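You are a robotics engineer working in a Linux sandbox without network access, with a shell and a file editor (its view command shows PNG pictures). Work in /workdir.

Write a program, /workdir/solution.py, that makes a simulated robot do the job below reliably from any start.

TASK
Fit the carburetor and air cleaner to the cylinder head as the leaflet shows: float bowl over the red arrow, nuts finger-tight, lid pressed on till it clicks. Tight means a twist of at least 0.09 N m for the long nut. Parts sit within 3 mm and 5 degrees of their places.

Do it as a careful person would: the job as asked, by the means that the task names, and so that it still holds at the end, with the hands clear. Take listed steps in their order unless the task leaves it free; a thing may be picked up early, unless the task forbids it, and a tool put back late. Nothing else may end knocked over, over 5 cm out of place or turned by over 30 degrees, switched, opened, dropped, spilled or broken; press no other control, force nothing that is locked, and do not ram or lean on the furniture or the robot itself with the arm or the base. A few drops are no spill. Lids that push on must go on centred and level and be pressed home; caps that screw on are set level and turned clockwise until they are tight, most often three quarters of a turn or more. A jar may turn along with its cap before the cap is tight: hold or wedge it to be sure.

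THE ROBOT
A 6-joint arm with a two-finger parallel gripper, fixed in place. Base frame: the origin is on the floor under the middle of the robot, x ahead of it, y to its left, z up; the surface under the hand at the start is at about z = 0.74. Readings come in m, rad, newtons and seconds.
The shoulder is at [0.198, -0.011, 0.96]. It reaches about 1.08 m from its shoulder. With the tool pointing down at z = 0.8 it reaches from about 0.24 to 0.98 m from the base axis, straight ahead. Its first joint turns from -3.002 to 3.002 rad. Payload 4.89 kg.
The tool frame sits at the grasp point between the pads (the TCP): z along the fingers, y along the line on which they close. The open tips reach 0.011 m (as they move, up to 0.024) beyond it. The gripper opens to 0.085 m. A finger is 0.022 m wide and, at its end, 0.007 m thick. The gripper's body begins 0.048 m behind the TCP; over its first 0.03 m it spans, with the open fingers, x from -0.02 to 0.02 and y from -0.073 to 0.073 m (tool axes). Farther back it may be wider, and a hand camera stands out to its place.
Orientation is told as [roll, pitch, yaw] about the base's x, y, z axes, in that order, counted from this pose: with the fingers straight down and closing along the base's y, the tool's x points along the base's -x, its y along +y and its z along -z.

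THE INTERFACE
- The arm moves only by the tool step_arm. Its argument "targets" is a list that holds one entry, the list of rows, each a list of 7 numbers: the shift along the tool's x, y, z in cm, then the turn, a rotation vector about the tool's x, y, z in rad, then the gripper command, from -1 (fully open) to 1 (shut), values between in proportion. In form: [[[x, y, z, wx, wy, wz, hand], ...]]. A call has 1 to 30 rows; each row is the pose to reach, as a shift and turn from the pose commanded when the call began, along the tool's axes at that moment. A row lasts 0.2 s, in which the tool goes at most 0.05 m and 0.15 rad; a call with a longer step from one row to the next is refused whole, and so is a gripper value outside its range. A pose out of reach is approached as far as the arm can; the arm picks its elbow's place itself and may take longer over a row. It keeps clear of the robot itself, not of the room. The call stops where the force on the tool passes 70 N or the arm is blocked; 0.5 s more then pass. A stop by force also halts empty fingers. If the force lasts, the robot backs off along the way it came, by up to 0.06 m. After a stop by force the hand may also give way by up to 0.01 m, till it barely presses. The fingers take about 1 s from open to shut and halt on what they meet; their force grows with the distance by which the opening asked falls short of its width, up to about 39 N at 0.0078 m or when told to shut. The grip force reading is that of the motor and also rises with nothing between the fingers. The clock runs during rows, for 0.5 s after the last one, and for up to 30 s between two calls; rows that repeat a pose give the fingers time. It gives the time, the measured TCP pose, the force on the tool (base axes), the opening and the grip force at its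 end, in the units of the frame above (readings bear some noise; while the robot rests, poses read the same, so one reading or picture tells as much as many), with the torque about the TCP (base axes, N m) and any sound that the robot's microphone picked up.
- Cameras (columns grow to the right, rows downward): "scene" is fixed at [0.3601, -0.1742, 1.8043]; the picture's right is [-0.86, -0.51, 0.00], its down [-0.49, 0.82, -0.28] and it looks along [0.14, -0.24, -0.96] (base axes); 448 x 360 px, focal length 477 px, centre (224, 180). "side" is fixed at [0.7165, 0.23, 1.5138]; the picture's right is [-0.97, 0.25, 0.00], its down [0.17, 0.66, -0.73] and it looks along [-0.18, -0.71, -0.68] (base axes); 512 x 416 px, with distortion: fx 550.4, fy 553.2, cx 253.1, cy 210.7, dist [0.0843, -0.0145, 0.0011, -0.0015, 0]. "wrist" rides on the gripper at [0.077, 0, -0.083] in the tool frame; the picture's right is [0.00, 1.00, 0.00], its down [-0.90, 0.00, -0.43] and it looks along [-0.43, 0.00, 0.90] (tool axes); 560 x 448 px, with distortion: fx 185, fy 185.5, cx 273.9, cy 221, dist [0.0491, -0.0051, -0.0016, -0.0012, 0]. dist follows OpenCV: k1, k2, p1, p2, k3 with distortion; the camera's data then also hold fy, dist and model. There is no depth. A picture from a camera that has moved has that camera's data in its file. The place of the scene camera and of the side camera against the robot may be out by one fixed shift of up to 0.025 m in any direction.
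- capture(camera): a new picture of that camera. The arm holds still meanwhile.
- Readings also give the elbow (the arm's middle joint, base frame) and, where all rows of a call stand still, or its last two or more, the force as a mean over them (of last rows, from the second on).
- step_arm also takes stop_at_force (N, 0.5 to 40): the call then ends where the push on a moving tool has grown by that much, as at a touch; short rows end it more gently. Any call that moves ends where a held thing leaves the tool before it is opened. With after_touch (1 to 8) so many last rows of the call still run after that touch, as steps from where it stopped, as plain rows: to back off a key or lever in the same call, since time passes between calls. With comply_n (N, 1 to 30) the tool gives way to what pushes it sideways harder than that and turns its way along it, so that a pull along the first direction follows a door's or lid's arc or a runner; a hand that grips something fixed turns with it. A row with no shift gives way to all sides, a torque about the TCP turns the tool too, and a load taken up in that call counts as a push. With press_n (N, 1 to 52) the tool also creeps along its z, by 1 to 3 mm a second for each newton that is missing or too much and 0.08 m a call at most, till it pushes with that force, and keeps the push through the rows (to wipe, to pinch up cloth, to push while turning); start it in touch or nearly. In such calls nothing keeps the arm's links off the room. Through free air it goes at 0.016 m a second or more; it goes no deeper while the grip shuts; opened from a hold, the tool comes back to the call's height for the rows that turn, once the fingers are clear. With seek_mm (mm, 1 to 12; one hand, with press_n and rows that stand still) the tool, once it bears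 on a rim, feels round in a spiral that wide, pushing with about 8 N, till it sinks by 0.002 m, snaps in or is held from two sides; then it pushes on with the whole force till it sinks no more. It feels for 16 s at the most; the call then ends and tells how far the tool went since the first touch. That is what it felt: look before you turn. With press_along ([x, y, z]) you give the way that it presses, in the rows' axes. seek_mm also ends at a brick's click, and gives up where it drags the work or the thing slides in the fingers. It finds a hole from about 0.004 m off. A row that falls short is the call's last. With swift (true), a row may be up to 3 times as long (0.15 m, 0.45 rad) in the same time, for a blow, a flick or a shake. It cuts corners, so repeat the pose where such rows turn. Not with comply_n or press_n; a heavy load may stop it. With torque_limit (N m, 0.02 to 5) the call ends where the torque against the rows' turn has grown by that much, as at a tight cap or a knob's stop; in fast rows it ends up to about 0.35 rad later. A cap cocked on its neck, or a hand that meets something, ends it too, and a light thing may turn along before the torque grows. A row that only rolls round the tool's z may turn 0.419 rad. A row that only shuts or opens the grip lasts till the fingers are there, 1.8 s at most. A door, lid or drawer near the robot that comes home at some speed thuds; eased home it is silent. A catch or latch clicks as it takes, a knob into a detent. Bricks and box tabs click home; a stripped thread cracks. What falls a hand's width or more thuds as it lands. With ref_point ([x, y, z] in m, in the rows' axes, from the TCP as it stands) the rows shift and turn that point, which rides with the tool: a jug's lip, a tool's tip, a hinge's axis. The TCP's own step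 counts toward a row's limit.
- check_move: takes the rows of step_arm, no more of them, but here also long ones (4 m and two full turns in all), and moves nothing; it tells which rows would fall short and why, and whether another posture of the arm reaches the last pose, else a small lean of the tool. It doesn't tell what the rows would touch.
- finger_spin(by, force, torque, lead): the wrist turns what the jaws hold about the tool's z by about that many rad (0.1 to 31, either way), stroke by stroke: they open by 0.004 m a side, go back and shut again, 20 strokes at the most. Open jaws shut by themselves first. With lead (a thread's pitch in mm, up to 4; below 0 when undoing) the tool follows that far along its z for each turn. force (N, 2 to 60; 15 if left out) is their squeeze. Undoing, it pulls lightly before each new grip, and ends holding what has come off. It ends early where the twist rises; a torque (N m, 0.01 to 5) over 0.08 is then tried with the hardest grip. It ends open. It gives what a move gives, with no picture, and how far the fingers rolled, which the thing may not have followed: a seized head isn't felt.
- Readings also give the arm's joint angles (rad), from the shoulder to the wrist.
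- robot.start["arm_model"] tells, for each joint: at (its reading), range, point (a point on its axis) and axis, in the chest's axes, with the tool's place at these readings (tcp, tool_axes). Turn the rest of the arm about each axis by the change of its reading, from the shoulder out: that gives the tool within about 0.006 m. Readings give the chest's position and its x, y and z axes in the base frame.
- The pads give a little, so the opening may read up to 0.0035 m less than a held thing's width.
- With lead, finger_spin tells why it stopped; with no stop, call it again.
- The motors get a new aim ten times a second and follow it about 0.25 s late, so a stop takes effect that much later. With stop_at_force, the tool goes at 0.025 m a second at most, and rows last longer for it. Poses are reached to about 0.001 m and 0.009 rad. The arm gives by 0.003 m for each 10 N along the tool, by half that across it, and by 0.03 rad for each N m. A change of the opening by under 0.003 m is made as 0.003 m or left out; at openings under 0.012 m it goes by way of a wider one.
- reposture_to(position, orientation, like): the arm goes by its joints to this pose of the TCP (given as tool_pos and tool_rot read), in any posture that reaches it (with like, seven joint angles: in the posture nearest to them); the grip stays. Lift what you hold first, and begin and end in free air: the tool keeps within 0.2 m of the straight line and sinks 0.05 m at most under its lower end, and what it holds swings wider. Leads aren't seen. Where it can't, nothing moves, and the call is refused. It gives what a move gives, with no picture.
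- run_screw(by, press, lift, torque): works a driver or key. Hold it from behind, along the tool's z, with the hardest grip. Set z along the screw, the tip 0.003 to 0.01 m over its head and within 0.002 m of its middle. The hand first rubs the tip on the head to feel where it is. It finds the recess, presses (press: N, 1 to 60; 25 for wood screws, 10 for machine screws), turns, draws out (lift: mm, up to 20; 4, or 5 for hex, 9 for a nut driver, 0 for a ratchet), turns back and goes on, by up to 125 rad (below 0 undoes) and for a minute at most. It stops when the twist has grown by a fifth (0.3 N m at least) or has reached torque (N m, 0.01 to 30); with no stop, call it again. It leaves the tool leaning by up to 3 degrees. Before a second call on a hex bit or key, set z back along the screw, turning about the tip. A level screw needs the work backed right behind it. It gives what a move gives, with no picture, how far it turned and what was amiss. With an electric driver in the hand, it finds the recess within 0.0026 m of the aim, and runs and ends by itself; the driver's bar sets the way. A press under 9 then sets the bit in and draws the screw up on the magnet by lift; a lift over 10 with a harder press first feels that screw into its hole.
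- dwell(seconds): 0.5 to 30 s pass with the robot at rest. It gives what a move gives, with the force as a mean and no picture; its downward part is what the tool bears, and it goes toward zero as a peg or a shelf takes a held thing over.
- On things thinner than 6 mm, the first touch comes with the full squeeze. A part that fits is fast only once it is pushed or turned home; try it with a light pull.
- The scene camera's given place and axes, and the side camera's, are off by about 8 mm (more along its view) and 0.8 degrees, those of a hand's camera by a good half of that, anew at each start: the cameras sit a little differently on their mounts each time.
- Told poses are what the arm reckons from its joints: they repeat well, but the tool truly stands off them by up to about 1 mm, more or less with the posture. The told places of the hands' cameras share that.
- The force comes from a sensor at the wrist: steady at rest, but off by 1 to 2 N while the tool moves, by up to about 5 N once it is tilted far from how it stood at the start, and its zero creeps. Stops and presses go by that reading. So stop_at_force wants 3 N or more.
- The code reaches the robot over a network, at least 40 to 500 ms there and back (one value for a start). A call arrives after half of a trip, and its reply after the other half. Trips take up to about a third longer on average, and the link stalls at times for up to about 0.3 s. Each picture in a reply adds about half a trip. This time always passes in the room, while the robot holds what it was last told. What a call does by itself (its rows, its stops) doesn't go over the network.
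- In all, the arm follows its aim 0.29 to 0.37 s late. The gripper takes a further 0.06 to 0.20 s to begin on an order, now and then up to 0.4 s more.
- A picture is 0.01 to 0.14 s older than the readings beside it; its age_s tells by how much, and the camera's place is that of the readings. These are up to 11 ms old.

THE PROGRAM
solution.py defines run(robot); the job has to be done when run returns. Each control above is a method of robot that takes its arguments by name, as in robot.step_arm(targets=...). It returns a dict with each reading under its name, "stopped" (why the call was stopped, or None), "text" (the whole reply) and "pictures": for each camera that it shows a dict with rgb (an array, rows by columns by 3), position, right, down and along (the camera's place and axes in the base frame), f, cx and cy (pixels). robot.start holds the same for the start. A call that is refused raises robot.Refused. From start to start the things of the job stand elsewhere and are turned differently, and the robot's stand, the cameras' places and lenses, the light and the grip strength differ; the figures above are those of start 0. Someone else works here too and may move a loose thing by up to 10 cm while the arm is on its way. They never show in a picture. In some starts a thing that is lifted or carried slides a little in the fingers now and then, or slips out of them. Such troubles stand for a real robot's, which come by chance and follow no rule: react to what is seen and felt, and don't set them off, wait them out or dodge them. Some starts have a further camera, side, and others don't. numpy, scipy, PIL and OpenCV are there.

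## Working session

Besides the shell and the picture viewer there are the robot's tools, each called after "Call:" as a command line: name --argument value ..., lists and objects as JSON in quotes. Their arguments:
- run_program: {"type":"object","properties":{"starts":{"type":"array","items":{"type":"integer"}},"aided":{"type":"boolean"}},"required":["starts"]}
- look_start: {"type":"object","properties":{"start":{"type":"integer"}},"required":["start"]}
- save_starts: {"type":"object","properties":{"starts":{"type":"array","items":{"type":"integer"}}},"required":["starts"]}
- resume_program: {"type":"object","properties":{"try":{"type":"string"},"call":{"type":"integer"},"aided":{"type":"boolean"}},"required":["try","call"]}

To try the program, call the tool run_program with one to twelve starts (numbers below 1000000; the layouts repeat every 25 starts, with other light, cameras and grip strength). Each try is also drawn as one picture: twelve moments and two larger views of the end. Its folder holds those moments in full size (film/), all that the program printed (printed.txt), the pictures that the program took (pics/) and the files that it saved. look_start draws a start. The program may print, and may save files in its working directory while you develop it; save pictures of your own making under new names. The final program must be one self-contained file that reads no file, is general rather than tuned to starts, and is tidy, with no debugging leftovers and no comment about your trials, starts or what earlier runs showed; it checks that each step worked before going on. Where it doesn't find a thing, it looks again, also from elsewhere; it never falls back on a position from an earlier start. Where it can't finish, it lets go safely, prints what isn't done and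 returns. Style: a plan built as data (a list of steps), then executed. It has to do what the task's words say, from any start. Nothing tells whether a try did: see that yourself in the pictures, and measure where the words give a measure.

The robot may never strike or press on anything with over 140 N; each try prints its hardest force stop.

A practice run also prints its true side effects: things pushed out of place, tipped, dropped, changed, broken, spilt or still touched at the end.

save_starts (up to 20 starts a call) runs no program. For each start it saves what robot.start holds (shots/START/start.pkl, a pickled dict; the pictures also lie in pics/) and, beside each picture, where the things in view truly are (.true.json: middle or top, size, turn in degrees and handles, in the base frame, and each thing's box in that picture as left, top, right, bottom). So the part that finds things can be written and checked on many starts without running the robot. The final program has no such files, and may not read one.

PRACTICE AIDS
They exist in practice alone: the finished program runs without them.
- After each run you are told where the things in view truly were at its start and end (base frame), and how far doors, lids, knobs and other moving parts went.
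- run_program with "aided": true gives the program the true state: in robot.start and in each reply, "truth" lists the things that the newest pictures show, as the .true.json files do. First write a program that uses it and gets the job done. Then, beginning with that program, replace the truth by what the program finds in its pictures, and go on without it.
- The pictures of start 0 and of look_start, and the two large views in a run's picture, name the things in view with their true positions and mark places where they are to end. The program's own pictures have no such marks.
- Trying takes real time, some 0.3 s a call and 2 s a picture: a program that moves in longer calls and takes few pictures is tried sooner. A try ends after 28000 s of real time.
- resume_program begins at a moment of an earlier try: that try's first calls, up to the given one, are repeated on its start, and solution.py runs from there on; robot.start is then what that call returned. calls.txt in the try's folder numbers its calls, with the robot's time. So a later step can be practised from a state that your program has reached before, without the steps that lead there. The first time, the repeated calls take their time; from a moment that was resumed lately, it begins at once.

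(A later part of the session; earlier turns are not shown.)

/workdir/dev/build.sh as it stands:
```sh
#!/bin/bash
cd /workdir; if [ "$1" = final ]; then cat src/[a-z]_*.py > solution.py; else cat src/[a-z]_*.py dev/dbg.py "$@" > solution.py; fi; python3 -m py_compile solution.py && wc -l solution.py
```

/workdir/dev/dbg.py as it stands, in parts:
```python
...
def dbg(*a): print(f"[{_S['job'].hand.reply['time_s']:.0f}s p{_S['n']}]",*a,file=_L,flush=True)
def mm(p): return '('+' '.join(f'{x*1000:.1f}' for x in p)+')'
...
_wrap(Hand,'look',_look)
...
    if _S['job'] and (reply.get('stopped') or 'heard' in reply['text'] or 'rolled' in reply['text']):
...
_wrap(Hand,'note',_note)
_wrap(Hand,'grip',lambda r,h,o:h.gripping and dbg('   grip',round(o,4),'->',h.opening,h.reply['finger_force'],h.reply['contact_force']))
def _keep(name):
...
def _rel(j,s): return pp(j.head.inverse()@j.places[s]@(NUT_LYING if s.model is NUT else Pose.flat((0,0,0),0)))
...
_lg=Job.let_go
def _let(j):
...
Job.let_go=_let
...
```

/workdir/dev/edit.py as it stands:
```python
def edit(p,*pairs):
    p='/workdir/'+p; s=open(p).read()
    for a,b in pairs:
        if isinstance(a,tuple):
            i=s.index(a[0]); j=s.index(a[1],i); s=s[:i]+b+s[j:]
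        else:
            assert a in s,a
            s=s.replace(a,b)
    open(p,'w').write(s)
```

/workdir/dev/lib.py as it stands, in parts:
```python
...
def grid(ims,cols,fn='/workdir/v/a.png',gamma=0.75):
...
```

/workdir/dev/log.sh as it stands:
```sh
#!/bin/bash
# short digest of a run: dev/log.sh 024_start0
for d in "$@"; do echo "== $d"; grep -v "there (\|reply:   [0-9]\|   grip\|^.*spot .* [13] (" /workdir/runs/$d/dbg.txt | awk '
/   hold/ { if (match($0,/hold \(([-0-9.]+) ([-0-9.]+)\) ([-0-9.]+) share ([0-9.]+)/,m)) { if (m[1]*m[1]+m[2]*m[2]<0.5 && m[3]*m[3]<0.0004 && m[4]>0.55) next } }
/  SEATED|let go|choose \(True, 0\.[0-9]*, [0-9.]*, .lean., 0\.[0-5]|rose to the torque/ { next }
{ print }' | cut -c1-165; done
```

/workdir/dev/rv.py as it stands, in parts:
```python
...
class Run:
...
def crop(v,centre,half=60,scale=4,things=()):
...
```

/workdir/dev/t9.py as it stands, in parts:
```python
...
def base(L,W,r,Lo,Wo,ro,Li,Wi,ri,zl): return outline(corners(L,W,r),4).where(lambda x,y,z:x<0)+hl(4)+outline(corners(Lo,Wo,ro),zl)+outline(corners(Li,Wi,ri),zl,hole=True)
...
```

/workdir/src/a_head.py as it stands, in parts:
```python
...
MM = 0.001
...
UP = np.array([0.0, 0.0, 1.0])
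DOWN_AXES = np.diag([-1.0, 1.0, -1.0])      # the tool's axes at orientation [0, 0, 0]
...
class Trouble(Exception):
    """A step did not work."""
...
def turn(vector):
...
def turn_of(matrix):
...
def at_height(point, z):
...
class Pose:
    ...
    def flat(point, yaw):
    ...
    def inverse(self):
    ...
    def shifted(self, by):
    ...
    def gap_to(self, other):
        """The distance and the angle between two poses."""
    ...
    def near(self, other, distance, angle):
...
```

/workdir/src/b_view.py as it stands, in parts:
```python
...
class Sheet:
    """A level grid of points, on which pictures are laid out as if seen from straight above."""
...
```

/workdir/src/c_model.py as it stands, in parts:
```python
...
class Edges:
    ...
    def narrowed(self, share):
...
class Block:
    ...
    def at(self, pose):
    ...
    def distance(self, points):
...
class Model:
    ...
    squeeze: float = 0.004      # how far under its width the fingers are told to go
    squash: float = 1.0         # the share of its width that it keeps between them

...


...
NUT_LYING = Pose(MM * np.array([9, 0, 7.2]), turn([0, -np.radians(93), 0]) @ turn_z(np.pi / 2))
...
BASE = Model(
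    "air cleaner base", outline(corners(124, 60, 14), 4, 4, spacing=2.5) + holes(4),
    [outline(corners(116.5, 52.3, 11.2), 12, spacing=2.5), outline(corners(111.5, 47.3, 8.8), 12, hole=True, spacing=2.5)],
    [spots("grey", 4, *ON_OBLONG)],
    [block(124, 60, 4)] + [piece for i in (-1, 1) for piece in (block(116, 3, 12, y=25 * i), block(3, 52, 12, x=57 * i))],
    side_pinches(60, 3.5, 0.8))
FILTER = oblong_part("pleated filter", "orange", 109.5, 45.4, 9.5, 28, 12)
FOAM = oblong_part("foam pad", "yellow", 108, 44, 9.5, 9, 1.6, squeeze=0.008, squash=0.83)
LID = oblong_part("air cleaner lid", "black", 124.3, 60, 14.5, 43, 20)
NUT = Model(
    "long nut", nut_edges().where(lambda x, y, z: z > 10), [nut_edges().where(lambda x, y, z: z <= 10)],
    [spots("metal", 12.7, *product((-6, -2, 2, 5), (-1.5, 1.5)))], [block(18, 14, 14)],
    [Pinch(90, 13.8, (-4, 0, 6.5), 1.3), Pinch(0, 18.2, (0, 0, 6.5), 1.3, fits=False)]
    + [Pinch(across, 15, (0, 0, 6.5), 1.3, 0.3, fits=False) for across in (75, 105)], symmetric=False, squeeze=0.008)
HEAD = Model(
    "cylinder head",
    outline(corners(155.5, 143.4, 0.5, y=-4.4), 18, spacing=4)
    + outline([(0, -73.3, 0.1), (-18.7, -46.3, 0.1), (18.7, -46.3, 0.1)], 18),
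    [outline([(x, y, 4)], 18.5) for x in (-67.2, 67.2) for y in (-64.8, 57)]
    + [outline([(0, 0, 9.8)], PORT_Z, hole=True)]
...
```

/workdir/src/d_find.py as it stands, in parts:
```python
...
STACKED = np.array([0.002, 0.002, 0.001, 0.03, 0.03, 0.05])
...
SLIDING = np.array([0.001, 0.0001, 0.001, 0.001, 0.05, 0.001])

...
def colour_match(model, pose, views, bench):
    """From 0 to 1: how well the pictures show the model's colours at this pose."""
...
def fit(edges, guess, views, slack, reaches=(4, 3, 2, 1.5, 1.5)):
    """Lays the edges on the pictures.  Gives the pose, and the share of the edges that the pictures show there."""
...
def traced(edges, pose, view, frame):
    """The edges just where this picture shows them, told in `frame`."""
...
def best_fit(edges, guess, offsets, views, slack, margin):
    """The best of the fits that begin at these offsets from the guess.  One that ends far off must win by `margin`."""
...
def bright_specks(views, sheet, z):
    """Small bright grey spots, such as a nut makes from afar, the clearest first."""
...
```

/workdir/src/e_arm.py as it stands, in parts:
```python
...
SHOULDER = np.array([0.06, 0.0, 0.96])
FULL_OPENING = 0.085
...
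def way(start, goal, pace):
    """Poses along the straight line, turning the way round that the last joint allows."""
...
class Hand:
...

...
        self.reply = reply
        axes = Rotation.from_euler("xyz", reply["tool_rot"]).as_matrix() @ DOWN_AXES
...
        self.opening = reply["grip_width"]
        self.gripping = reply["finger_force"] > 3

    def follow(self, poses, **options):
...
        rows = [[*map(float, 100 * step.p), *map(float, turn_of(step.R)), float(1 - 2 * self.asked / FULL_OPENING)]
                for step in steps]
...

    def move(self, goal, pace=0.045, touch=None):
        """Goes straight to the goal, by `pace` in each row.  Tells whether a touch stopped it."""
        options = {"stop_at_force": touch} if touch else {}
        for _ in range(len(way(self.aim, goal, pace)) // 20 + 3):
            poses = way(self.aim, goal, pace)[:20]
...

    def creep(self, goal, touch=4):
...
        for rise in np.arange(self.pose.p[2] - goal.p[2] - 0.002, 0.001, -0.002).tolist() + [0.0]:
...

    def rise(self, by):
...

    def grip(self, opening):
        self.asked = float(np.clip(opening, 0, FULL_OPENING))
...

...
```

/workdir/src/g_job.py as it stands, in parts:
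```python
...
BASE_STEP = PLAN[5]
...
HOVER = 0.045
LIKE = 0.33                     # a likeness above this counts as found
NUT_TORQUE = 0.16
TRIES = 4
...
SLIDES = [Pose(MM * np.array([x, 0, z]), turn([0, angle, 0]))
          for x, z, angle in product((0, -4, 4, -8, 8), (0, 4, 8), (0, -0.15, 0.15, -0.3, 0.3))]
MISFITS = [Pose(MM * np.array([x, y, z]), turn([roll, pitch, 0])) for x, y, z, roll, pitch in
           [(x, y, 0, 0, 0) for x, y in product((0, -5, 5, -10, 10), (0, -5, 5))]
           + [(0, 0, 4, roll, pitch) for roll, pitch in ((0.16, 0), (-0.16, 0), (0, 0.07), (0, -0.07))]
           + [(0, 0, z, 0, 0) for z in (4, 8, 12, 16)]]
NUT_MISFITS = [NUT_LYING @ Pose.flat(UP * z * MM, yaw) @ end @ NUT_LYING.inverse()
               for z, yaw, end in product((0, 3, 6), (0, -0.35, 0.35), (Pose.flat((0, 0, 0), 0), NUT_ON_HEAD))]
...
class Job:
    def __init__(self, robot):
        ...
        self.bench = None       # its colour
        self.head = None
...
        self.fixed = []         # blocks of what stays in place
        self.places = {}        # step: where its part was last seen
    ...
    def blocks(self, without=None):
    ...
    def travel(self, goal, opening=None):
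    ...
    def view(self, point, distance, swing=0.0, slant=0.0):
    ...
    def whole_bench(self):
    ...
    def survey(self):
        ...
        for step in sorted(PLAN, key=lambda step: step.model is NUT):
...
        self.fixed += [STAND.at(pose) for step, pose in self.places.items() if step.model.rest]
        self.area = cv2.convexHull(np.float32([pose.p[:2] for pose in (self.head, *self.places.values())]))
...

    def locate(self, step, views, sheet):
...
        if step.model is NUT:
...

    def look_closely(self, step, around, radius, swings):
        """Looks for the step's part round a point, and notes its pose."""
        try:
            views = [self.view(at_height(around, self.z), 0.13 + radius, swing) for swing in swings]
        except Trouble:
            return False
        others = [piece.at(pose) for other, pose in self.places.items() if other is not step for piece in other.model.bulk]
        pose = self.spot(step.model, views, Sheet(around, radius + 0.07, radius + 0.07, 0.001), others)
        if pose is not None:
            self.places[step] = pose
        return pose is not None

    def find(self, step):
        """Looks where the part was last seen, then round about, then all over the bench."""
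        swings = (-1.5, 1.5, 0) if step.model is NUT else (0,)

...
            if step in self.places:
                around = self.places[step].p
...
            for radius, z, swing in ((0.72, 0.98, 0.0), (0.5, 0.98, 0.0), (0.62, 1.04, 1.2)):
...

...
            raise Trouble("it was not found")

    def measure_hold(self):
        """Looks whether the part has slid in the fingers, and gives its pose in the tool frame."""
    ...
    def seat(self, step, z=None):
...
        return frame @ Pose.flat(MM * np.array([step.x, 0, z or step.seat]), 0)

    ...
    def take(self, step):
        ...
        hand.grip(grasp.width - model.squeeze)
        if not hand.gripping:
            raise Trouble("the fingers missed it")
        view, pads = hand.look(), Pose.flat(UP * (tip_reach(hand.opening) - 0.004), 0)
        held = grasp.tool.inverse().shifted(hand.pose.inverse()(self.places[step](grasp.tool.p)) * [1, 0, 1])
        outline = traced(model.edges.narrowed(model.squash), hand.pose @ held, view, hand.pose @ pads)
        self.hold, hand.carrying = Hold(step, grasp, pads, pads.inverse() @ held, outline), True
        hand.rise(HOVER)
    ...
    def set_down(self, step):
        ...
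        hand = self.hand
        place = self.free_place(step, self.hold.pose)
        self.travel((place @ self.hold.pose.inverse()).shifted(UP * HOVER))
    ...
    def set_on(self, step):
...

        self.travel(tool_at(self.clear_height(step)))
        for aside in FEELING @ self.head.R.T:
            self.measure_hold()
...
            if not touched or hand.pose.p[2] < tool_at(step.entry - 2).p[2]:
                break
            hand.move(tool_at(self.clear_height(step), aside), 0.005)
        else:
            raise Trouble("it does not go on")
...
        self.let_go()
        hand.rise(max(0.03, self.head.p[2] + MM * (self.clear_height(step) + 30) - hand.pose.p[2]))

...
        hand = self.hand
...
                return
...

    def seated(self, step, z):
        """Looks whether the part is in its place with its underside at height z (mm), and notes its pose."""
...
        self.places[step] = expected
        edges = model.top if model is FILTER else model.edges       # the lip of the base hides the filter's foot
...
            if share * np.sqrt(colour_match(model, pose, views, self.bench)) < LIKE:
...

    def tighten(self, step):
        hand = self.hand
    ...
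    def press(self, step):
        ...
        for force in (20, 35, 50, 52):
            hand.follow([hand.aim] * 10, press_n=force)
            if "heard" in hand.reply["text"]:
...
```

```bash
cd /workdir; cat > /tmp/e.py <<'E'
exec(open('/workdir/dev/edit.py').read())
edit('src/e_arm.py',
(('    def note(self, reply):','    def move(self'),'''    def note(self, reply, aim=None):
        """Takes in the readings.  Rows count from the pose last commanded, so that is followed up as `aim`."""
        self.reply = reply
        axes = Rotation.from_euler("xyz", reply["tool_rot"]).as_matrix() @ DOWN_AXES
        self.aim = self.pose = Pose(reply["tool_pos"] + np.median(self.offsets[-9:], 0), axes)
        if aim and not reply["stopped"] and aim.near(self.pose, 0.003, 0.03):
            error = aim.inverse() @ self.pose
            self.aim = aim @ Pose(error.p / 4, turn(turn_of(error.R) / 4))
        self.opening = reply["grip_width"]
        self.gripping = reply["finger_force"] > 3

    def follow(self, poses, **options):
        steps = [self.aim.inverse() @ pose for pose in poses]
        rows = [[*map(float, 100 * step.p), *map(float, turn_of(step.R)), float(1 - 2 * self.asked / FULL_OPENING)]
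                for step in steps]
        self.note(self.robot.step_arm(targets=[rows], **options), poses[-1])

'''),
('way(self.pose, goal, pace)','way(self.aim, goal, pace)'),
('"""Comes down on the goal in short steps, each of which makes up for the last one\'s error."""','"""Comes down on the goal in short steps, so that a touch stays light.  Tells whether there was one."""'),
('self.move(self.pose.shifted(UP * by), 0.012)','self.move(self.aim.shifted(UP * by), 0.012)'),
('self.follow([self.pose] * 3)','self.follow([self.aim] * 3)'))
edit('src/d_find.py',('''SLIDING = ''','''LEVEL = np.array([0.002, 0.002, 0.0005, 0.002, 0.002, 0.05])
SLIDING = '''))
edit('src/g_job.py',
('''TRIES = 4
''','''TRIES = 4
FEELING = 0.9 * MM * np.array([(x, y, 0) for x, y in ((0, 0), (0, 0), (1, 0), (-1, 0), (0, 1), (0, -1), (1, 1), (-1, -1),
                                                      (1, -1), (-1, 1), (2, 0), (-2, 0), (0, 2), (0, -2))])
'''),
('''            self.locate(step, views, sheet)
''','''            for guess in self.locate(step, views, sheet)[:1]:
                self.places[step] = guess
'''),
(('    def locate(self','    def measure_hold'),'''    def locate(self, step, views, sheet):
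        """Where on the sheet the step's part may be, as well as pictures from afar can tell, the likeliest first."""
        taken = self.blocks(step)
        if step.model is NUT:
            return [Pose.flat(at_height(speck, self.z), 0) for speck in bright_specks(views, sheet, self.z + 0.009)
                    if np.hypot(*(speck - SHOULDER)[:2]) < 1.0 and all(piece.distance(speck) > 0.008 for piece in taken)][:4]
        pose = self.spot(step.model, views, sheet, self.fixed[:len(HEAD.bulk)])
        return [pose] if pose else []

    def look_closely(self, step, around, radius, swings):
        """Looks for the step's part round a point, and notes its pose."""
        try:
            views = [self.view(at_height(around, self.z), 0.13 + radius, swing) for swing in swings]
        except Trouble:
            return False
        others = [piece.at(pose) for other, pose in self.places.items() if other is not step for piece in other.model.bulk]
        pose = self.spot(step.model, views, Sheet(around, radius + 0.07, radius + 0.07, 0.001), others)
        if pose is not None:
            self.places[step] = pose
        return pose is not None

    def find(self, step):
        """Looks where the part was last seen, then round about, then all over the bench."""
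        swings = (-1.5, 1.5, 0) if step.model is NUT else (0,)

        def guesses():
            if step in self.places:
                around = self.places[step].p
                yield around
                if self.look_closely(step, around, 0.1, (-1.2, 0, 1.2)):
                    yield self.places[step].p
            for radius, z, swing in ((0.72, 0.98, 0.0), (0.5, 0.98, 0.0), (0.62, 1.04, 1.2)):
                views = self.sweep(radius, z, np.arange(-0.54, 0.55, 0.18), swing)
                yield from (pose.p for pose in self.locate(step, views, self.whole_bench()))

        if not any(self.look_closely(step, guess, 0.02, swings) for guess in guesses()):
            raise Trouble("it was not found")

'''),
(('''        self.travel(tool_at(self.clear_height(step)))
''','    def tighten'),'''        self.travel(tool_at(self.clear_height(step)))
        for aside in FEELING @ goal.R.T if step.model is not NUT else FEELING:
            self.measure_hold()
            above = tool_at(step.entry + 8, aside)
            hand.move(above.shifted(UP * max(0, hand.aim.p[2] - above.p[2])))
            touched = hand.move(above, 0.002, touch=4) or hand.creep(tool_at(step.entry - 3, aside))
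            if not touched or hand.pose.p[2] < tool_at(step.entry - 2).p[2]:
                break
            hand.move(tool_at(self.clear_height(step), aside), 0.005)
        else:
            raise Trouble("it does not go on")
        self.lower(step, goal.shifted(aside))
        self.let_go()
        hand.rise(max(0.03, self.head.p[2] + MM * (self.clear_height(step) + 30) - hand.pose.p[2]))

    def lower(self, step, goal):
        """Slides the held part down its guides, and eases it sideways where it catches."""
        hand = self.hand
        for aside in 0.6 * FEELING @ self.head.R.T:
            lowest = self.release_pose(step, goal.shifted(aside), self.hold.pose)
            height = hand.aim.p[2] - lowest.p[2]
            hand.move(lowest.shifted(UP * height), 0.002, touch=8)
            if height < 0.006 or not hand.move(lowest.shifted(UP * 0.004), 0.002, touch=5):
                hand.creep(lowest)
            if hand.pose.p[2] < self.release_pose(step, goal, self.measure_hold()).p[2] + 0.002:
                return
            hand.rise(0.003)

    def seated(self, step, z):
        """Looks whether the part is in its place with its underside at height z (mm), and notes its pose."""
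        model, released = step.model, self.places[step]
        expected = min(self.goals(step), key=lambda goal: goal.gap_to(released)[1]).shifted(UP * MM * (z - step.seat))
        self.places[step] = expected
        edges = model.top if model is FILTER else model.edges       # the lip of the base hides the filter's foot
        offsets = (NUT_MISFITS if model is NUT else MISFITS) + [expected.inverse() @ released]
        upright = NUT_LYING if model is NUT else Pose.flat((0, 0, 0), 0)
        top, found = at_height(expected.p, expected(model.points)[:, 2].max()), None
        for swings in ((-0.9, 0.9), (1.5, 0, -1.5)):
            views = [self.view(top, 0.15, swing, 0.4) for swing in swings]
            pose, share = best_fit(edges, expected, offsets, views, STACKED, 0.06)
            if share * np.sqrt(colour_match(model, pose, views, self.bench)) < LIKE:
                continue
            self.places[step] = found = pose
            error = (expected @ upright).inverse() @ pose @ upright
            straight = error.tilt < 0.15 if model is NUT else error.tilt < 0.05 and abs(error.yaw) < 0.07
            if straight and np.hypot(*error.p[:2]) < 0.002 and abs(error.p[2]) < 0.0022:
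                if model is NUT:
                    self.base = fit(BASE.edges, self.base or self.seat(BASE_STEP), views, LEVEL)[0]
                return True
        self.places[step] = found or Pose.flat(at_height(expected.p, self.z), 0)
        return False

'''),
('FEELING @ goal.R.T if step.model is not NUT else FEELING','FEELING @ self.head.R.T'),
('''        frame = self.head
        if step.on_base:
            frame = Pose.flat(at_height(self.places[BASE_STEP].p, self.head.p[2]), self.places[BASE_STEP].yaw)
''','''        frame = Pose.flat(at_height(self.base.p, self.head.p[2]), self.base.yaw) if step.on_base else self.head
'''),
('''        self.head = None
''','''        self.head = None
        self.base = None        # the air cleaner base's pose under the nuts
'''),
('hand.follow([hand.pose] * 10','hand.follow([hand.aim] * 10'))
edit('dev/dbg.py',('def _note(r,h,reply):','def _note(r,h,reply,aim=None):'),
("""    s=j.hold.step; _lg(j); dbg('  let go',_rel(j,s))""","""    s=j.hold.step; _lg(j); dbg('  let go',_rel(j,s),'base',j.base and mm((j.head.inverse()@j.base).p))"""))
E
python3 /tmp/e.py; dev/build.sh
```

```text
1479 solution.py
```

Call:
run_program --starts '[1]' --aided true

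```text
start 1: the program ran to its end; ended at 1514 s after 652 calls; force stops 0; side effects: ca foam is still touched; picture: runs/027_start1/film.png
truly, at the start (base frame, m): port gasket middle [0.72, 0.372, 0.755], turned -112.0 degrees; insulator block middle [0.895, 0.551, 0.747], turned -127.0 degrees; carburetor gasket middle [0.781, 0.349, 0.755], turned -112.0 degrees; carburetor middle [0.624, 0.369, 0.766], turned 27.0 degrees; spacer plate middle [0.841, 0.325, 0.756], turned -112.0 degrees; air cleaner base middle [0.595, 0.065, 0.746], turned 101.0 degrees; pleated filter middle [0.732, -0.136, 0.754], turned 63.0 degrees; foam pad middle [0.929, 0.018, 0.744], turned -144.0 degrees; long nut middle [0.856, 0.159, 0.747], turned 16.0 degrees; long nut middle [0.852, -0.066, 0.747], turned 75.0 degrees; air cleaner lid middle [0.955, -0.19, 0.761], turned -51.0 degrees
truly, at the end (base frame, m): port gasket middle [0.765, 0.2, 0.805], turned -90.0 degrees; insulator block middle [0.777, 0.2, 0.812], turned -90.0 degrees; carburetor gasket middle [0.765, 0.2, 0.82], turned -90.0 degrees; carburetor middle [0.752, 0.197, 0.847], turned -90.0 degrees; spacer plate middle [0.766, 0.2, 0.875], turned -91.0 degrees; air cleaner base middle [0.765, 0.2, 0.883], turned 90.0 degrees; pleated filter middle [0.764, 0.201, 0.895], turned 90.0 degrees; foam pad middle [0.931, 0.017, 0.788], turned -150.0 degrees; long nut middle [0.765, 0.178, 0.89], turned 167.0 degrees; long nut middle [0.765, 0.221, 0.89], turned 156.0 degrees; air cleaner lid middle [0.955, -0.19, 0.761], turned -51.0 degrees; carburetor leaflet middle [1.113, 0.109, 0.873], turned -91.0 degrees; masking tape middle [1.12, -0.25, 0.752], turned -90.0 degrees; gasket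 stand middle [0.78, 0.349, 0.747], turned -112.0 degrees
port gasket: fitted
insulator block: fitted
carburetor gasket: fitted
carburetor: fitted
spacer plate: fitted
air cleaner base: fitted
long nut: fitted
long nut: it is not seen in the fingers
long nut: it is not seen in the fingers
long nut: fitted
pleated filter: fitted
foam pad: the fingers missed it
foam pad: the fingers missed it
foam pad: the fingers missed it
foam pad: the fingers missed it
Stopped: the foam pad could not be fitted.  Not done: foam pad, air cleaner lid.
```

```bash
cd /workdir; dev/log.sh 027_start1; grep "grip" runs/027_start1/dbg.txt | tail -8 | cut -c1-120
```

```text
== 027_start1
[76s p12] SURVEY [-3.986 -3.453  6.647  9.706  2.112  3.462] 0.7397 (765.8 199.5 739.2) rv(0.000 0.001 -1.571) 0.78 11 missing []
[124s p19]    hold (0.6 -0.5) 0.023 share 0.59 0.62 n=166 TRUE (0.5 -0.4 0.6) tilt 1
[176s p27]    hold (0.3 -0.2) 0.021 share 0.76 0.76 n=186 TRUE (0.1 11.2 7.8) tilt 1
[196s p28]    hold (0.3 -0.2) 0.020 share 0.64 0.64 n=186 TRUE (0.5 10.8 7.3) tilt 1
[485s p69]    flipped 0.57 flange to -104
[517s p74]    hold (0.2 0.3) -0.045 share 0.83 0.83 n=102 TRUE (-0.4 -0.3 8.4) tilt 0
[529s p75]    hold (-0.8 -0.3) 0.274 share 0.38 0.72 n=102 TRUE (-0.3 -0.2 8.2) tilt 0
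[537s p75]     reply: stopped in row 3: touch as was asked; the co   (-21.5 -1.1 151.0) [-4.3, 0.5, -3.1] 0.0139
[537s p76]    hold (-1.0 -0.5) 0.131 share 0.47 0.52 n=102 TRUE (-0.2 0.0 8.2) tilt 16
[806s p83]    flipped 0.61 flange to -164
[806s p83]   choose (False, 2.0, 0.0138, 'lean', 0.0)
[830s p87]   free place (886.4 125.1 739.7) rv(0.000 0.000 2.370)
[886s p91]    flipped 0.57 flange to 136
[928s p97]    hold (0.3 -0.0) 0.166 share 0.43 0.54 n=97 TRUE (-1.3 -0.0 7.9) tilt 0
[936s p98]    hold (0.3 -0.0) 0.166 share 0.24 0.36 n=97 TRUE (-1.9 -0.1 7.7) tilt 7
[936s p98] !! TROUBLE set_on it is not seen in the fingers
[936s p98]   free place (766.4 65.1 739.7) rv(0.000 0.000 0.467)
[951s p99]    hold (0.5 -0.1) 0.140 share 0.73 0.73 n=97 TRUE (-1.7 0.9 6.4) tilt 86
[958s p99]     reply: stopped in row 2: touch as was asked; the co   (130.6 9.0 8.9) [-0.1, 0.3, 0.9] 0.0139
[989s p102]    flipped 0.55 flange to 27
[1026s p107]    hold (-0.1 -0.3) -0.022 share 0.78 0.78 n=100 TRUE (-0.1 -0.2 8.1) tilt 1
[1039s p108]    hold (0.3 -0.0) 0.290 share 0.42 0.65 n=100 TRUE (-1.3 -0.1 7.1) tilt 6
[1046s p108]     reply: stopped in row 3: touch as was asked; the co   (20.9 -0.5 152.0) [-1.0, 1.1, -0.6] 0.0137
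[1046s p109]    hold (-0.2 -0.3) 0.302 share 0.33 0.42 n=100 TRUE (-1.4 -0.5 7.0) tilt 19
[1052s p109]     reply: stopped in row 3: touch as was asked; the co   (21.9 0.3 152.9) [-0.7, 1.1, -0.7] 0.0137
[1052s p110]    hold (-0.2 -0.3) 0.302 share 0.27 0.44 n=100 TRUE (-1.1 -0.3 7.9) tilt 19
[1052s p110] !! TROUBLE set_on it is not seen in the fingers
[1052s p110]   free place (766.4 65.1 739.7) rv(0.000 0.000 0.495)
[1067s p111]    hold (-6.7 6.1) 0.122 share 0.30 0.63 n=100 TRUE (2.8 0.3 14.6) tilt 74
[1105s p114]    flipped 0.52 flange to 28
[1154s p119]     reply: stopped in row 2: touch as was asked; the co   (21.4 0.5 147.7) [-0.6, 0.9, -0.2] 0.0139
[1154s p120]    hold (0.6 0.3) 0.147 share 0.38 0.58 n=100 TRUE (-1.3 -0.0 8.4) tilt 0
[1162s p121]    hold (-0.4 -0.4) -0.186 share 0.39 0.56 n=100 TRUE (0.8 0.1 8.5) tilt 7
[1444s p137] !! TROUBLE take the fingers missed it
[1468s p140] !! TROUBLE take the fingers missed it
[1474s p140]     reply:  thud  (928.4 18.0 859.6) [0.3, 0.3, 0.5] 0.0852
[1492s p143] !! TROUBLE take the fingers missed it
[1512s p146] !! TROUBLE take the fingers missed it
[361s p51]    grip 0.0548 -> 0.0588 17.2 [0.0, 0.3, 1.0]
[419s p60]    grip 0.056 -> 0.06 17.9 [-0.8, 0.7, 0.8]
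[505s p71]    grip 0.0058 -> 0.0139 18.6 [-0.5, 1.0, -0.4]
[827s p85]    grip 0.0058 -> 0.0137 15.6 [-0.4, 0.2, 0.6]
[904s p93]    grip 0.0058 -> 0.0139 19.6 [0.4, 0.2, 2.2]
[1011s p104]    grip 0.0058 -> 0.0139 15.7 [0.6, 0.4, 0.5]
[1127s p116]    grip 0.0058 -> 0.0139 18.0 [1.4, 0.3, 0.2]
[1380s p128]    grip 0.0414 -> 0.0449 18.0 [0.4, 0.0, 1.4]
```

```bash
cd /workdir; grep -h "grip 0.036" runs/*/dbg.txt | cut -c1-100; cat > /tmp/t1.py <<'E'
exec(open('/workdir/dev/rv.py').read())
r=Run(27); ims=[]
for n in (72,73,74,75,76,94,95,96,97,98,107,108):
    v=r.view(n); ims.append(crop(v,v.tool(np.array([0,0,.022])),26,5))
grid(ims,6)
E
python3 /tmp/t1.py; grep "hold" runs/027_start1/dbg.txt | awk -F'[p\\]]' '$2>=72 && $2<=98' | cut -c1-110
```

```text
[1099s p87]    grip 0.036 -> 0.0364 9.7 [-0.9, -0.1, 0.5]
[1204s p111]    grip 0.036 -> 0.0348 4.0 [0.0, 0.0, 2.1]
[1115s p95]    grip 0.036 -> 0.0381 3.2 [0.1, -0.4, 1.2]
[507s p73]    hold (-0.1 0.1) 0.011 share 0.91 0.91 n=102 TRUE (-0.2 -0.7 7.8) tilt 93
[517s p74]    hold (0.2 0.3) -0.045 share 0.83 0.83 n=102 TRUE (-0.4 -0.3 8.4) tilt 0
[529s p75]    hold (-0.8 -0.3) 0.274 share 0.38 0.72 n=102 TRUE (-0.3 -0.2 8.2) tilt 0
[537s p76]    hold (-1.0 -0.5) 0.131 share 0.47 0.52 n=102 TRUE (-0.2 0.0 8.2) tilt 16
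[830s p87]    hold (-0.0 0.1) -0.008 share 0.93 0.93 n=96 TRUE (0.1 -0.7 8.0) tilt 93
[845s p88]    hold (-0.2 0.2) -0.003 share 0.87 0.87 n=96 TRUE (0.2 0.1 7.4) tilt 93
[906s p95]    hold (0.2 -0.0) -0.002 share 0.87 0.87 n=97 TRUE (0.0 0.1 6.7) tilt 93
[916s p96]    hold (-0.0 -0.3) 0.005 share 0.75 0.75 n=97 TRUE (-0.8 -0.8 7.2) tilt 0
[928s p97]    hold (0.3 -0.0) 0.166 share 0.43 0.54 n=97 TRUE (-1.3 -0.0 7.9) tilt 0
[936s p98]    hold (0.3 -0.0) 0.166 share 0.24 0.36 n=97 TRUE (-1.9 -0.1 7.7) tilt 7
```

View /workdir/v/a.png

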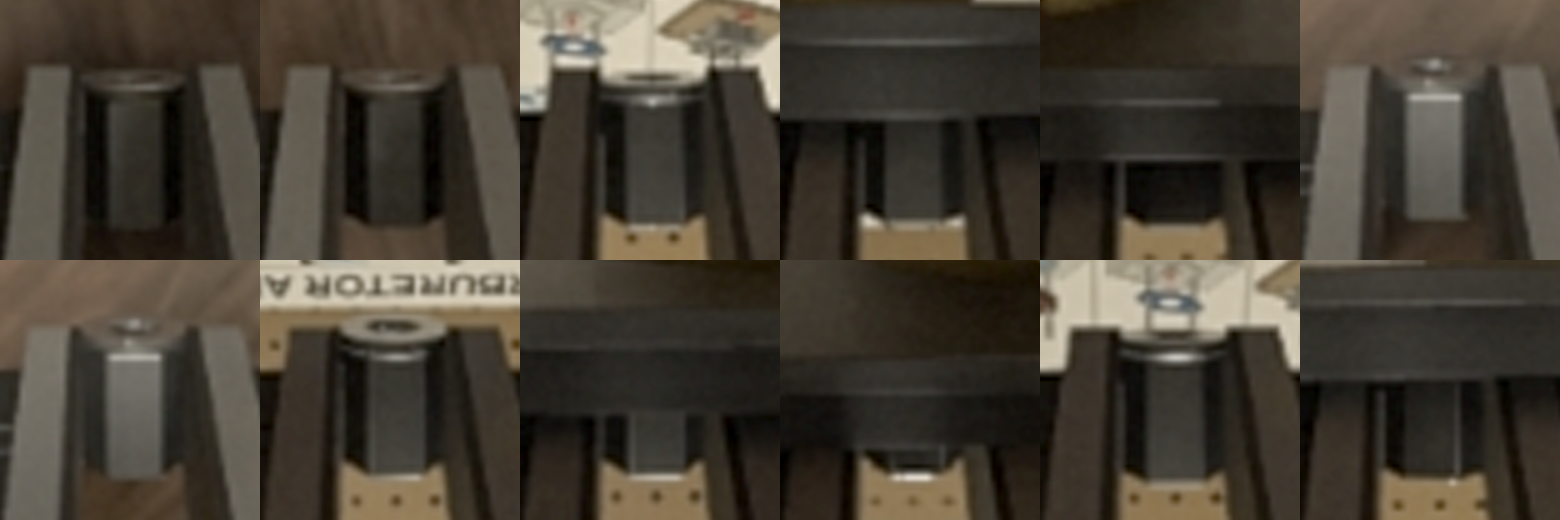

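```bash
cd /workdir; cat > /tmp/e.py <<'E'
exec(open('/workdir/dev/edit.py').read())
edit('src/e_arm.py',('reply["finger_force"] > 3','reply["finger_force"] > 1.5'))
edit('src/c_model.py',('    squash: float = 1.0         # the share of its width that it keeps between them','    soft: bool = False          # it squashes between them'),
('squeeze=0.008, squash=0.83','squeeze=0.011, soft=True'))
edit('src/g_job.py',
('''        if not hand.gripping:
            raise Trouble("the fingers missed it")
''','''        if not hand.gripping:
            hand.grip(grasp.opening)
            raise Trouble("the fingers missed it")
'''),
('''        outline = traced(model.edges.narrowed(model.squash), hand.pose @ held, view, hand.pose @ pads)
''','''        edges = model.edges.narrowed(hand.opening / grasp.width) if model.soft else model.edges
        outline = traced(edges, hand.pose @ held, view, hand.pose @ pads)
'''),
(('''        place = self.free_place(step, self.hold.pose)''','''        self.let_go()
        hand.rise(HOVER)

    def set_on'''),'''        tool = self.free_place(step, self.hold.pose) @ self.hold.pose.inverse()
        self.travel(tool.shifted(UP * HOVER))
        if not hand.move(tool.shifted(UP * 0.005), 0.003, touch=4):
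            hand.creep(tool.shifted(-UP * 0.001), touch=3)
'''),
('''            if hand.pose.p[2] < self.release_pose(step, goal, self.measure_hold()).p[2] + 0.002:
''','''            held = self.measure_hold() if step.on_base else self.hold.pose      # a long part tips on the lip unfelt
            if hand.pose.p[2] < self.release_pose(step, goal, held).p[2] + 0.002:
'''))
edit('dev/dbg.py',("h.gripping and dbg('   grip'","dbg('   grip'"))
E
python3 /tmp/e.py; dev/build.sh
```

```text
1481 solution.py
```

Call:
run_program --starts '[0,1,4,5]' --aided true

```text
start 0: the program ran to its end; ended at 1329 s after 489 calls; force stops 0; side effects: none; picture: runs/028_start0/film.png
truly, at the start (base frame, m): port gasket middle [0.648, -0.263, 0.755], turned -125.0 degrees; insulator block middle [0.844, -0.29, 0.747], turned -170.0 degrees; carburetor gasket middle [0.702, -0.299, 0.755], turned -125.0 degrees; carburetor middle [0.54, -0.23, 0.766], turned -161.0 degrees; spacer plate middle [0.755, -0.336, 0.756], turned -125.0 degrees; air cleaner base middle [0.354, -0.468, 0.746], turned -21.0 degrees; pleated filter middle [0.525, -0.573, 0.754], turned -55.0 degrees; foam pad middle [0.211, -0.57, 0.744], turned 56.0 degrees; long nut middle [0.599, -0.481, 0.747], turned -63.0 degrees; long nut middle [0.311, -0.68, 0.747], turned 88.0 degrees; air cleaner lid middle [0.358, -0.793, 0.761], turned 115.0 degrees
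truly, at the end (base frame, m): port gasket middle [0.576, -0.365, 0.805], turned -135.0 degrees; insulator block middle [0.585, -0.373, 0.812], turned -134.0 degrees; carburetor gasket middle [0.576, -0.364, 0.82], turned -134.0 degrees; carburetor middle [0.565, -0.357, 0.847], turned -136.0 degrees; spacer plate middle [0.577, -0.364, 0.875], turned -136.0 degrees; air cleaner base middle [0.577, -0.364, 0.883], turned 45.0 degrees; pleated filter middle [0.577, -0.364, 0.895], turned -135.0 degrees; foam pad middle [0.577, -0.365, 0.913], turned -135.0 degrees; long nut middle [0.561, -0.379, 0.89], turned -162.0 degrees; long nut middle [0.591, -0.349, 0.89], turned 75.0 degrees; air cleaner lid middle [0.577, -0.364, 0.902], turned -135.0 degrees; gasket stand middle [0.702, -0.299, 0.747], turned -125.0 degrees; carburetor leaflet middle [0.794, -0.634, 0.873], turned -135.0 degrees
port gasket: fitted
insulator block: fitted
carburetor gasket: fitted
carburetor: fitted
spacer plate: fitted
air cleaner base: fitted
long nut: fitted
long nut: fitted
pleated filter: fitted
foam pad: fitted
air cleaner lid: fitted

start 1: the program ran to its end; ended at 1310 s after 545 calls; force stops 0; side effects: none; picture: runs/028_start1/film.png
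truly, at the start (base frame, m): port gasket middle [0.72, 0.372, 0.755], turned -112.0 degrees; insulator block middle [0.895, 0.551, 0.747], turned -127.0 degrees; carburetor gasket middle [0.781, 0.349, 0.755], turned -112.0 degrees; carburetor middle [0.624, 0.369, 0.766], turned 27.0 degrees; spacer plate middle [0.841, 0.325, 0.756], turned -112.0 degrees; air cleaner base middle [0.595, 0.065, 0.746], turned 101.0 degrees; pleated filter middle [0.732, -0.136, 0.754], turned 63.0 degrees; foam pad middle [0.929, 0.018, 0.744], turned -144.0 degrees; long nut middle [0.856, 0.159, 0.747], turned 16.0 degrees; long nut middle [0.852, -0.066, 0.747], turned 75.0 degrees; air cleaner lid middle [0.955, -0.19, 0.761], turned -51.0 degrees
truly, at the end (base frame, m): port gasket middle [0.765, 0.2, 0.805], turned -90.0 degrees; insulator block middle [0.777, 0.2, 0.812], turned -90.0 degrees; carburetor gasket middle [0.765, 0.2, 0.82], turned -90.0 degrees; carburetor middle [0.752, 0.197, 0.847], turned -90.0 degrees; spacer plate middle [0.766, 0.199, 0.875], turned -91.0 degrees; air cleaner base middle [0.765, 0.199, 0.883], turned 90.0 degrees; pleated filter middle [0.765, 0.199, 0.895], turned 91.0 degrees; foam pad middle [0.765, 0.199, 0.913], turned -90.0 degrees; long nut middle [0.765, 0.178, 0.89], turned 166.0 degrees; long nut middle [0.765, 0.221, 0.89], turned 142.0 degrees; air cleaner lid middle [0.765, 0.199, 0.902], turned -90.0 degrees; gasket stand middle [0.78, 0.349, 0.747], turned -112.0 degrees; carburetor leaflet middle [1.113, 0.109, 0.873], turned -91.0 degrees
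port gasket: fitted
insulator block: fitted
carburetor gasket: fitted
carburetor: fitted
spacer plate: fitted
air cleaner base: fitted
long nut: fitted
long nut: fitted
pleated filter: fitted
foam pad: fitted
air cleaner lid: fitted

start 4: the program ran to its end; ended at 1400 s after 613 calls; force stops 0; side effects: none; picture: runs/028_start4/film.png
truly, at the start (base frame, m): port gasket middle [0.57, 0.306, 0.755], turned -109.0 degrees; insulator block middle [0.705, 0.428, 0.747], turned 104.0 degrees; carburetor gasket middle [0.632, 0.285, 0.755], turned -109.0 degrees; carburetor middle [0.847, 0.477, 0.766], turned 62.0 degrees; spacer plate middle [0.693, 0.264, 0.756], turned -109.0 degrees; air cleaner base middle [0.529, 0.048, 0.746], turned -157.0 degrees; pleated filter middle [0.871, -0.347, 0.754], turned 22.0 degrees; foam pad middle [0.573, -0.27, 0.744], turned -157.0 degrees; long nut middle [0.791, 0.1, 0.747], turned 102.0 degrees; long nut middle [0.735, -0.05, 0.747], turned 58.0 degrees; air cleaner lid middle [0.792, -0.165, 0.761], turned -96.0 degrees
truly, at the end (base frame, m): port gasket middle [0.665, 0.149, 0.805], turned -89.0 degrees; insulator block middle [0.677, 0.15, 0.812], turned -90.0 degrees; carburetor gasket middle [0.665, 0.15, 0.82], turned -90.0 degrees; carburetor middle [0.653, 0.147, 0.847], turned -90.0 degrees; spacer plate middle [0.665, 0.149, 0.875], turned 90.0 degrees; air cleaner base middle [0.665, 0.15, 0.883], turned -90.0 degrees; pleated filter middle [0.664, 0.15, 0.895], turned 90.0 degrees; foam pad middle [0.665, 0.15, 0.913], turned -90.0 degrees; long nut middle [0.665, 0.128, 0.89], turned -114.0 degrees; long nut middle [0.665, 0.171, 0.89], turned 110.0 degrees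; air cleaner lid middle [0.665, 0.15, 0.902], turned -90.0 degrees; gasket stand middle [0.631, 0.285, 0.747], turned -109.0 degrees; carburetor leaflet middle [0.98, 0.135, 0.873], turned -82.0 degrees
port gasket: fitted
insulator block: fitted
carburetor gasket: fitted
carburetor: fitted
spacer plate: fitted
air cleaner base: fitted
long nut: fitted
long nut: fitted
pleated filter: fitted
foam pad: fitted
air cleaner lid: fitted

start 5: the program ran to its end; ended at 426 s after 221 calls; force stops 0; side effects: none; picture: runs/028_start5/film.png
truly, at the start (base frame, m): port gasket middle [0.655, 0.564, 0.755], turned -97.0 degrees; insulator block middle [0.829, 0.29, 0.747], turned -45.0 degrees; carburetor gasket middle [0.72, 0.556, 0.755], turned -97.0 degrees; carburetor middle [0.934, 0.622, 0.766], turned 161.0 degrees; spacer plate middle [0.784, 0.548, 0.756], turned -97.0 degrees; air cleaner base middle [0.562, 0.237, 0.746], turned -109.0 degrees; pleated filter middle [0.862, -0.062, 0.754], turned -93.0 degrees; foam pad middle [0.563, 0.387, 0.744], turned 78.0 degrees; long nut middle [0.565, 0.061, 0.747], turned 52.0 degrees; long nut middle [0.67, 0.161, 0.747], turned -151.0 degrees; air cleaner lid middle [0.767, 0.151, 0.761], turned 125.0 degrees
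truly, at the end (base frame, m): port gasket middle [0.715, 0.349, 0.805], turned -90.0 degrees; insulator block middle [0.727, 0.349, 0.812], turned -90.0 degrees; carburetor gasket middle [0.715, 0.35, 0.82], turned -90.0 degrees; carburetor middle [0.934, 0.622, 0.766], turned 161.0 degrees; spacer plate middle [0.784, 0.548, 0.756], turned -97.0 degrees; air cleaner base middle [0.562, 0.237, 0.746], turned -109.0 degrees; pleated filter middle [0.862, -0.062, 0.754], turned -93.0 degrees; foam pad middle [0.563, 0.387, 0.744], turned 78.0 degrees; long nut middle [0.565, 0.061, 0.747], turned 52.0 degrees; long nut middle [0.67, 0.161, 0.747], turned -151.0 degrees; air cleaner lid middle [0.767, 0.151, 0.761], turned 125.0 degrees; gasket stand middle [0.719, 0.556, 0.747], turned -97.0 degrees; hank of rope middle [1.09, 0.77, 0.784], turned -84.0 degrees; hub cap middle [0.79, 0.845, 0.754], turned -90.0 degrees; carburetor leaflet middle [1.062, 0.286, 0.873], turned -90.0 degrees; axle nut middle [0.695, 0.875, 0.746], turned -78.0 degrees
port gasket: fitted
insulator block: it is no longer where it was seen
insulator block: it is no longer where it was seen
insulator block: fitted
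carburetor gasket: fitted
carburetor: the arm fell short of a pose
carburetor: the arm fell short of a pose
carburetor: it is no longer where it was seen
carburetor: the arm fell short of a pose
Stopped: the carburetor could not be fitted.  Not done: carburetor, spacer plate, air cleaner base, long nut, long nut, pleated filter, foam pad, air cleaner lid.
```

```bash
cd /workdir; dev/log.sh 028_start0 028_start1 028_start4 028_start5; grep -h "grip 0.03[03]" runs/028*/dbg.txt | cut -c1-80; grep -h "grip" runs/028_start0/dbg.txt | head -3 | cut -c1-80
```

```text
== 028_start0
[79s p12] SURVEY [ 0.983 -2.367  5.193 -0.919 -5.777 -5.632] 0.7406 (577.5 -364.2 739.9) rv(0.001 -0.002 -2.355) 0.78 11 missing []
[522s p63]    flipped 0.58 flange to -90
[816s p75]    flipped 0.6 flange to 117
[866s p80]     reply: stopped in row 2: touch as was asked; the co   (21.3 0.1 147.5) [0.8, -4.7, 0.1] 0.0136
[1174s p98]    hold (0.0 1.1) -0.002 share 0.95 0.95 n=99 TRUE (-0.3 1.8 3.7) tilt 0
[1187s p99]    hold (-0.0 1.1) -0.002 share 0.88 0.88 n=99 TRUE (1.1 -0.6 3.9) tilt 0
[1203s p100]    hold (-0.1 1.2) 0.000 share 0.89 0.89 n=99 TRUE (1.2 -0.2 3.7) tilt 0
[1309s p111]     reply: stopped in row 4: touch as was asked; the co   (578.1 -364.0 948.7) [0.0, -0.1, 0.0] 0.0299
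[1316s p111]     reply:  snap  (577.9 -364.2 946.7) [-4.9, 4.0, 38.5] 0.032
[1317s p111]     reply: stopped in row 5: the held thing left the to   (577.8 -363.8 967.7) [-0.4, -0.2, -1.1] 0.0297
== 028_start1
[74s p12] SURVEY [-3.971 -3.534  6.768  9.467  2.115  3.517] 0.7397 (765.7 199.5 739.0) rv(0.001 0.000 -1.571) 0.78 11 missing []
[188s p26]     reply: stopped in row 10: touch as was asked; the c   (-0.1 -0.1 134.5) [0.8, 0.2, 0.6] 0.0331
[487s p63]    flipped 0.55 flange to -104
[519s p68]    hold (0.3 0.3) -0.037 share 0.72 0.72 n=100 TRUE (-0.4 -0.0 8.0) tilt 0
[528s p68]     reply: stopped in row 3: touch as was asked; the co   (-21.8 0.6 151.7) [0.1, 1.1, -0.6] 0.0139
[530s p69]    hold (0.4 0.2) -0.052 share 0.76 0.76 n=100 TRUE (-0.2 0.2 7.8) tilt 3
[771s p76]    flipped 0.59 flange to -164
[771s p76]   choose (False, 2.0, 0.0138, 'lean', 0.0)
[794s p80]   free place (886.4 125.1 739.7) rv(0.000 0.000 2.370)
[850s p83]    flipped 0.58 flange to 136
[893s p88]     reply: stopped in row 2: touch as was asked; the co   (21.6 0.6 147.2) [-0.3, 0.3, -0.2] 0.0139
[1181s p106]    hold (0.0 1.2) 0.002 share 0.92 0.92 n=99 TRUE (-0.5 0.9 5.5) tilt 0
[1190s p107]    hold (0.0 1.1) -0.003 share 0.90 0.90 n=99 TRUE (0.1 0.3 5.3) tilt 0
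[1201s p108]    hold (-0.0 1.1) -0.005 share 0.85 0.85 n=99 TRUE (0.3 0.6 4.9) tilt 0
[1296s p119]     reply: stopped in row 6: touch as was asked; the co   (765.7 198.9 948.5) [0.0, 0.3, 1.8] 0.0307
[1298s p119]     reply:  snap  (765.7 198.6 947.5) [-3.4, -0.2, 20.0] 0.0268
== 028_start4
[75s p12] SURVEY [ 0.125 -0.953 11.783 -3.624  8.397  5.805] 0.7404 (664.4 150.5 739.8) rv(0.001 0.000 -1.570) 0.80 11 missing []
[333s p45]   choose (True, 1.03, 0.0338, 'lean', 0.0)
[475s p63]    flipped 0.54 flange to -117
[507s p68]    hold (0.5 0.0) -0.030 share 0.77 0.77 n=101 TRUE (-0.5 0.8 4.7) tilt 1
[741s p75] spot long nut 3 None None TRUE (791.0 100.0 747.0) yaw 102 tilt 93
[753s p78]    flipped 0.57 flange to -78
[778s p81] spot long nut 3 None None TRUE (791.0 100.0 747.0) yaw 102 tilt 93
[824s p91] spot long nut 3 None None TRUE (791.0 100.0 747.0) yaw 102 tilt 93
[832s p94] spot long nut 3 None None TRUE (665.0 171.0 890.0) yaw 110 tilt 0
[864s p97] spot long nut 3 None None TRUE (791.0 100.0 747.0) yaw 102 tilt 93
[889s p100] spot long nut 3 None None TRUE (791.0 100.0 747.0) yaw 102 tilt 93
[933s p110]    flipped 0.49 flange to -77
[973s p115]     reply: stopped in row 2: touch as was asked; the co   (21.5 -0.0 147.7) [1.7, 0.9, 0.5] 0.0139
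[1216s p125]     reply: stopped in row 3: touch as was asked; the co   (-0.8 -0.4 149.0) [0.5, -1.0, 0.4] 0.0446
[1271s p134]    hold (0.0 1.1) -0.002 share 0.96 0.96 n=98 TRUE (-0.0 -1.1 4.0) tilt 0
[1279s p135]    hold (-0.0 1.2) -0.003 share 0.95 0.95 n=98 TRUE (-1.1 -0.6 3.8) tilt 0
[1291s p136]    hold (-0.1 1.1) -0.000 share 0.86 0.86 n=98 TRUE (-0.4 -0.9 4.0) tilt 0
[1381s p147]     reply: stopped in row 5: touch as was asked; the co   (664.7 151.3 948.4) [0.3, -0.6, 0.2] 0.03
[1388s p147]     reply:  snap  (665.0 150.3 947.6) [-4.8, 0.1, 36.2] 0.0238
== 028_start5
[74s p12] SURVEY [-2.764 -0.744  1.485  7.198  5.185 -8.52 ] 0.7406 (715.3 350.0 740.6) rv(0.002 0.001 -1.571) 0.70 11 missing []
[156s p22]     reply: stopped in row 2: touch as was asked; the co   (820.9 281.1 765.0) [0.8, -0.2, 0.0] 0.0669
[156s p22] !! TROUBLE take it is no longer where it was seen
[170s p24]     reply: stopped in row 3: touch as was asked; the co   (819.7 281.5 768.8) [0.0, 0.7, 1.0] 0.0673
[170s p24] !! TROUBLE take it is no longer where it was seen
[185s p26]     reply: stopped in row 3: touch as was asked; the co   (821.0 282.0 764.1) [0.8, 0.5, -0.2] 0.0669
[209s p30]     reply: stopped in row 11: touch as was asked; the c   (0.2 0.3 133.2) [0.6, 0.1, 0.8] 0.0587
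[303s p41]   choose (False, 4.06, 0.0618, 'lean', 0.83)
[322s p42]    short: at (927.1 604.3 800.1) rv(-2.096 -1.705 -1.166) goal (925.5 606.0 796.2) rv(-2.095 -1.705 -1.157) gap (0.004530415983100874, 0.00626636470976063
[322s p42]     every row is in reach
[322s p42] !! TROUBLE take the arm fell short of a pose
[335s p43]   choose (False, 4.06, 0.0618, 'lean', 0.83)
[354s p44]    short: at (926.8 604.4 799.5) rv(-2.099 -1.702 -1.161) goal (925.4 606.1 795.6) rv(-2.094 -1.706 -1.157) gap (0.004497609278027029, 0.00542376990259358
[354s p44]     every row is in reach
[354s p44] !! TROUBLE take the arm fell short of a pose
[367s p45]   choose (False, 4.06, 0.0618, 'lean', 0.83)
[390s p46]     reply: stopped in row 6: the arm was blocked (forea   (928.8 604.2 799.4) [-1.5, -3.5, -0.4] 0.076
[390s p46] !! TROUBLE take it is no longer where it was seen
[401s p47]   choose (False, 4.06, 0.0618, 'lean', 0.83)
[422s p48]    short: at (927.4 604.0 799.4) rv(-2.100 -1.700 -1.167) goal (925.4 606.0 796.0) rv(-2.095 -1.706 -1.157) gap (0.0044591545883576065, 0.0088529193591069
[422s p48]     every row is in reach
[422s p48] !! TROUBLE take the arm fell short of a pose
[1171s p96]    grip 0.033 -> 0.0347 4.2 [-0.5, -0.2, 2.8]
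[1179s p104]    grip 0.033 -> 0.0348 4.5 [0.0, 0.2, 3.7]
[1269s p132]    grip 0.033 -> 0.0347 4.1 [0.1, -1.0, 2.1]
[98s p15]    grip 0.0574 -> 0.0612 17.4 [-0.9, -1.4, 4.5]
[132s p18]    grip 0.0724 -> 0.0731 0.0 [-0.3, -0.1, -0.3]
[170s p23]    grip 0.0548 -> 0.0589 18.4 [-0.3, 0.0, -0.1]
```

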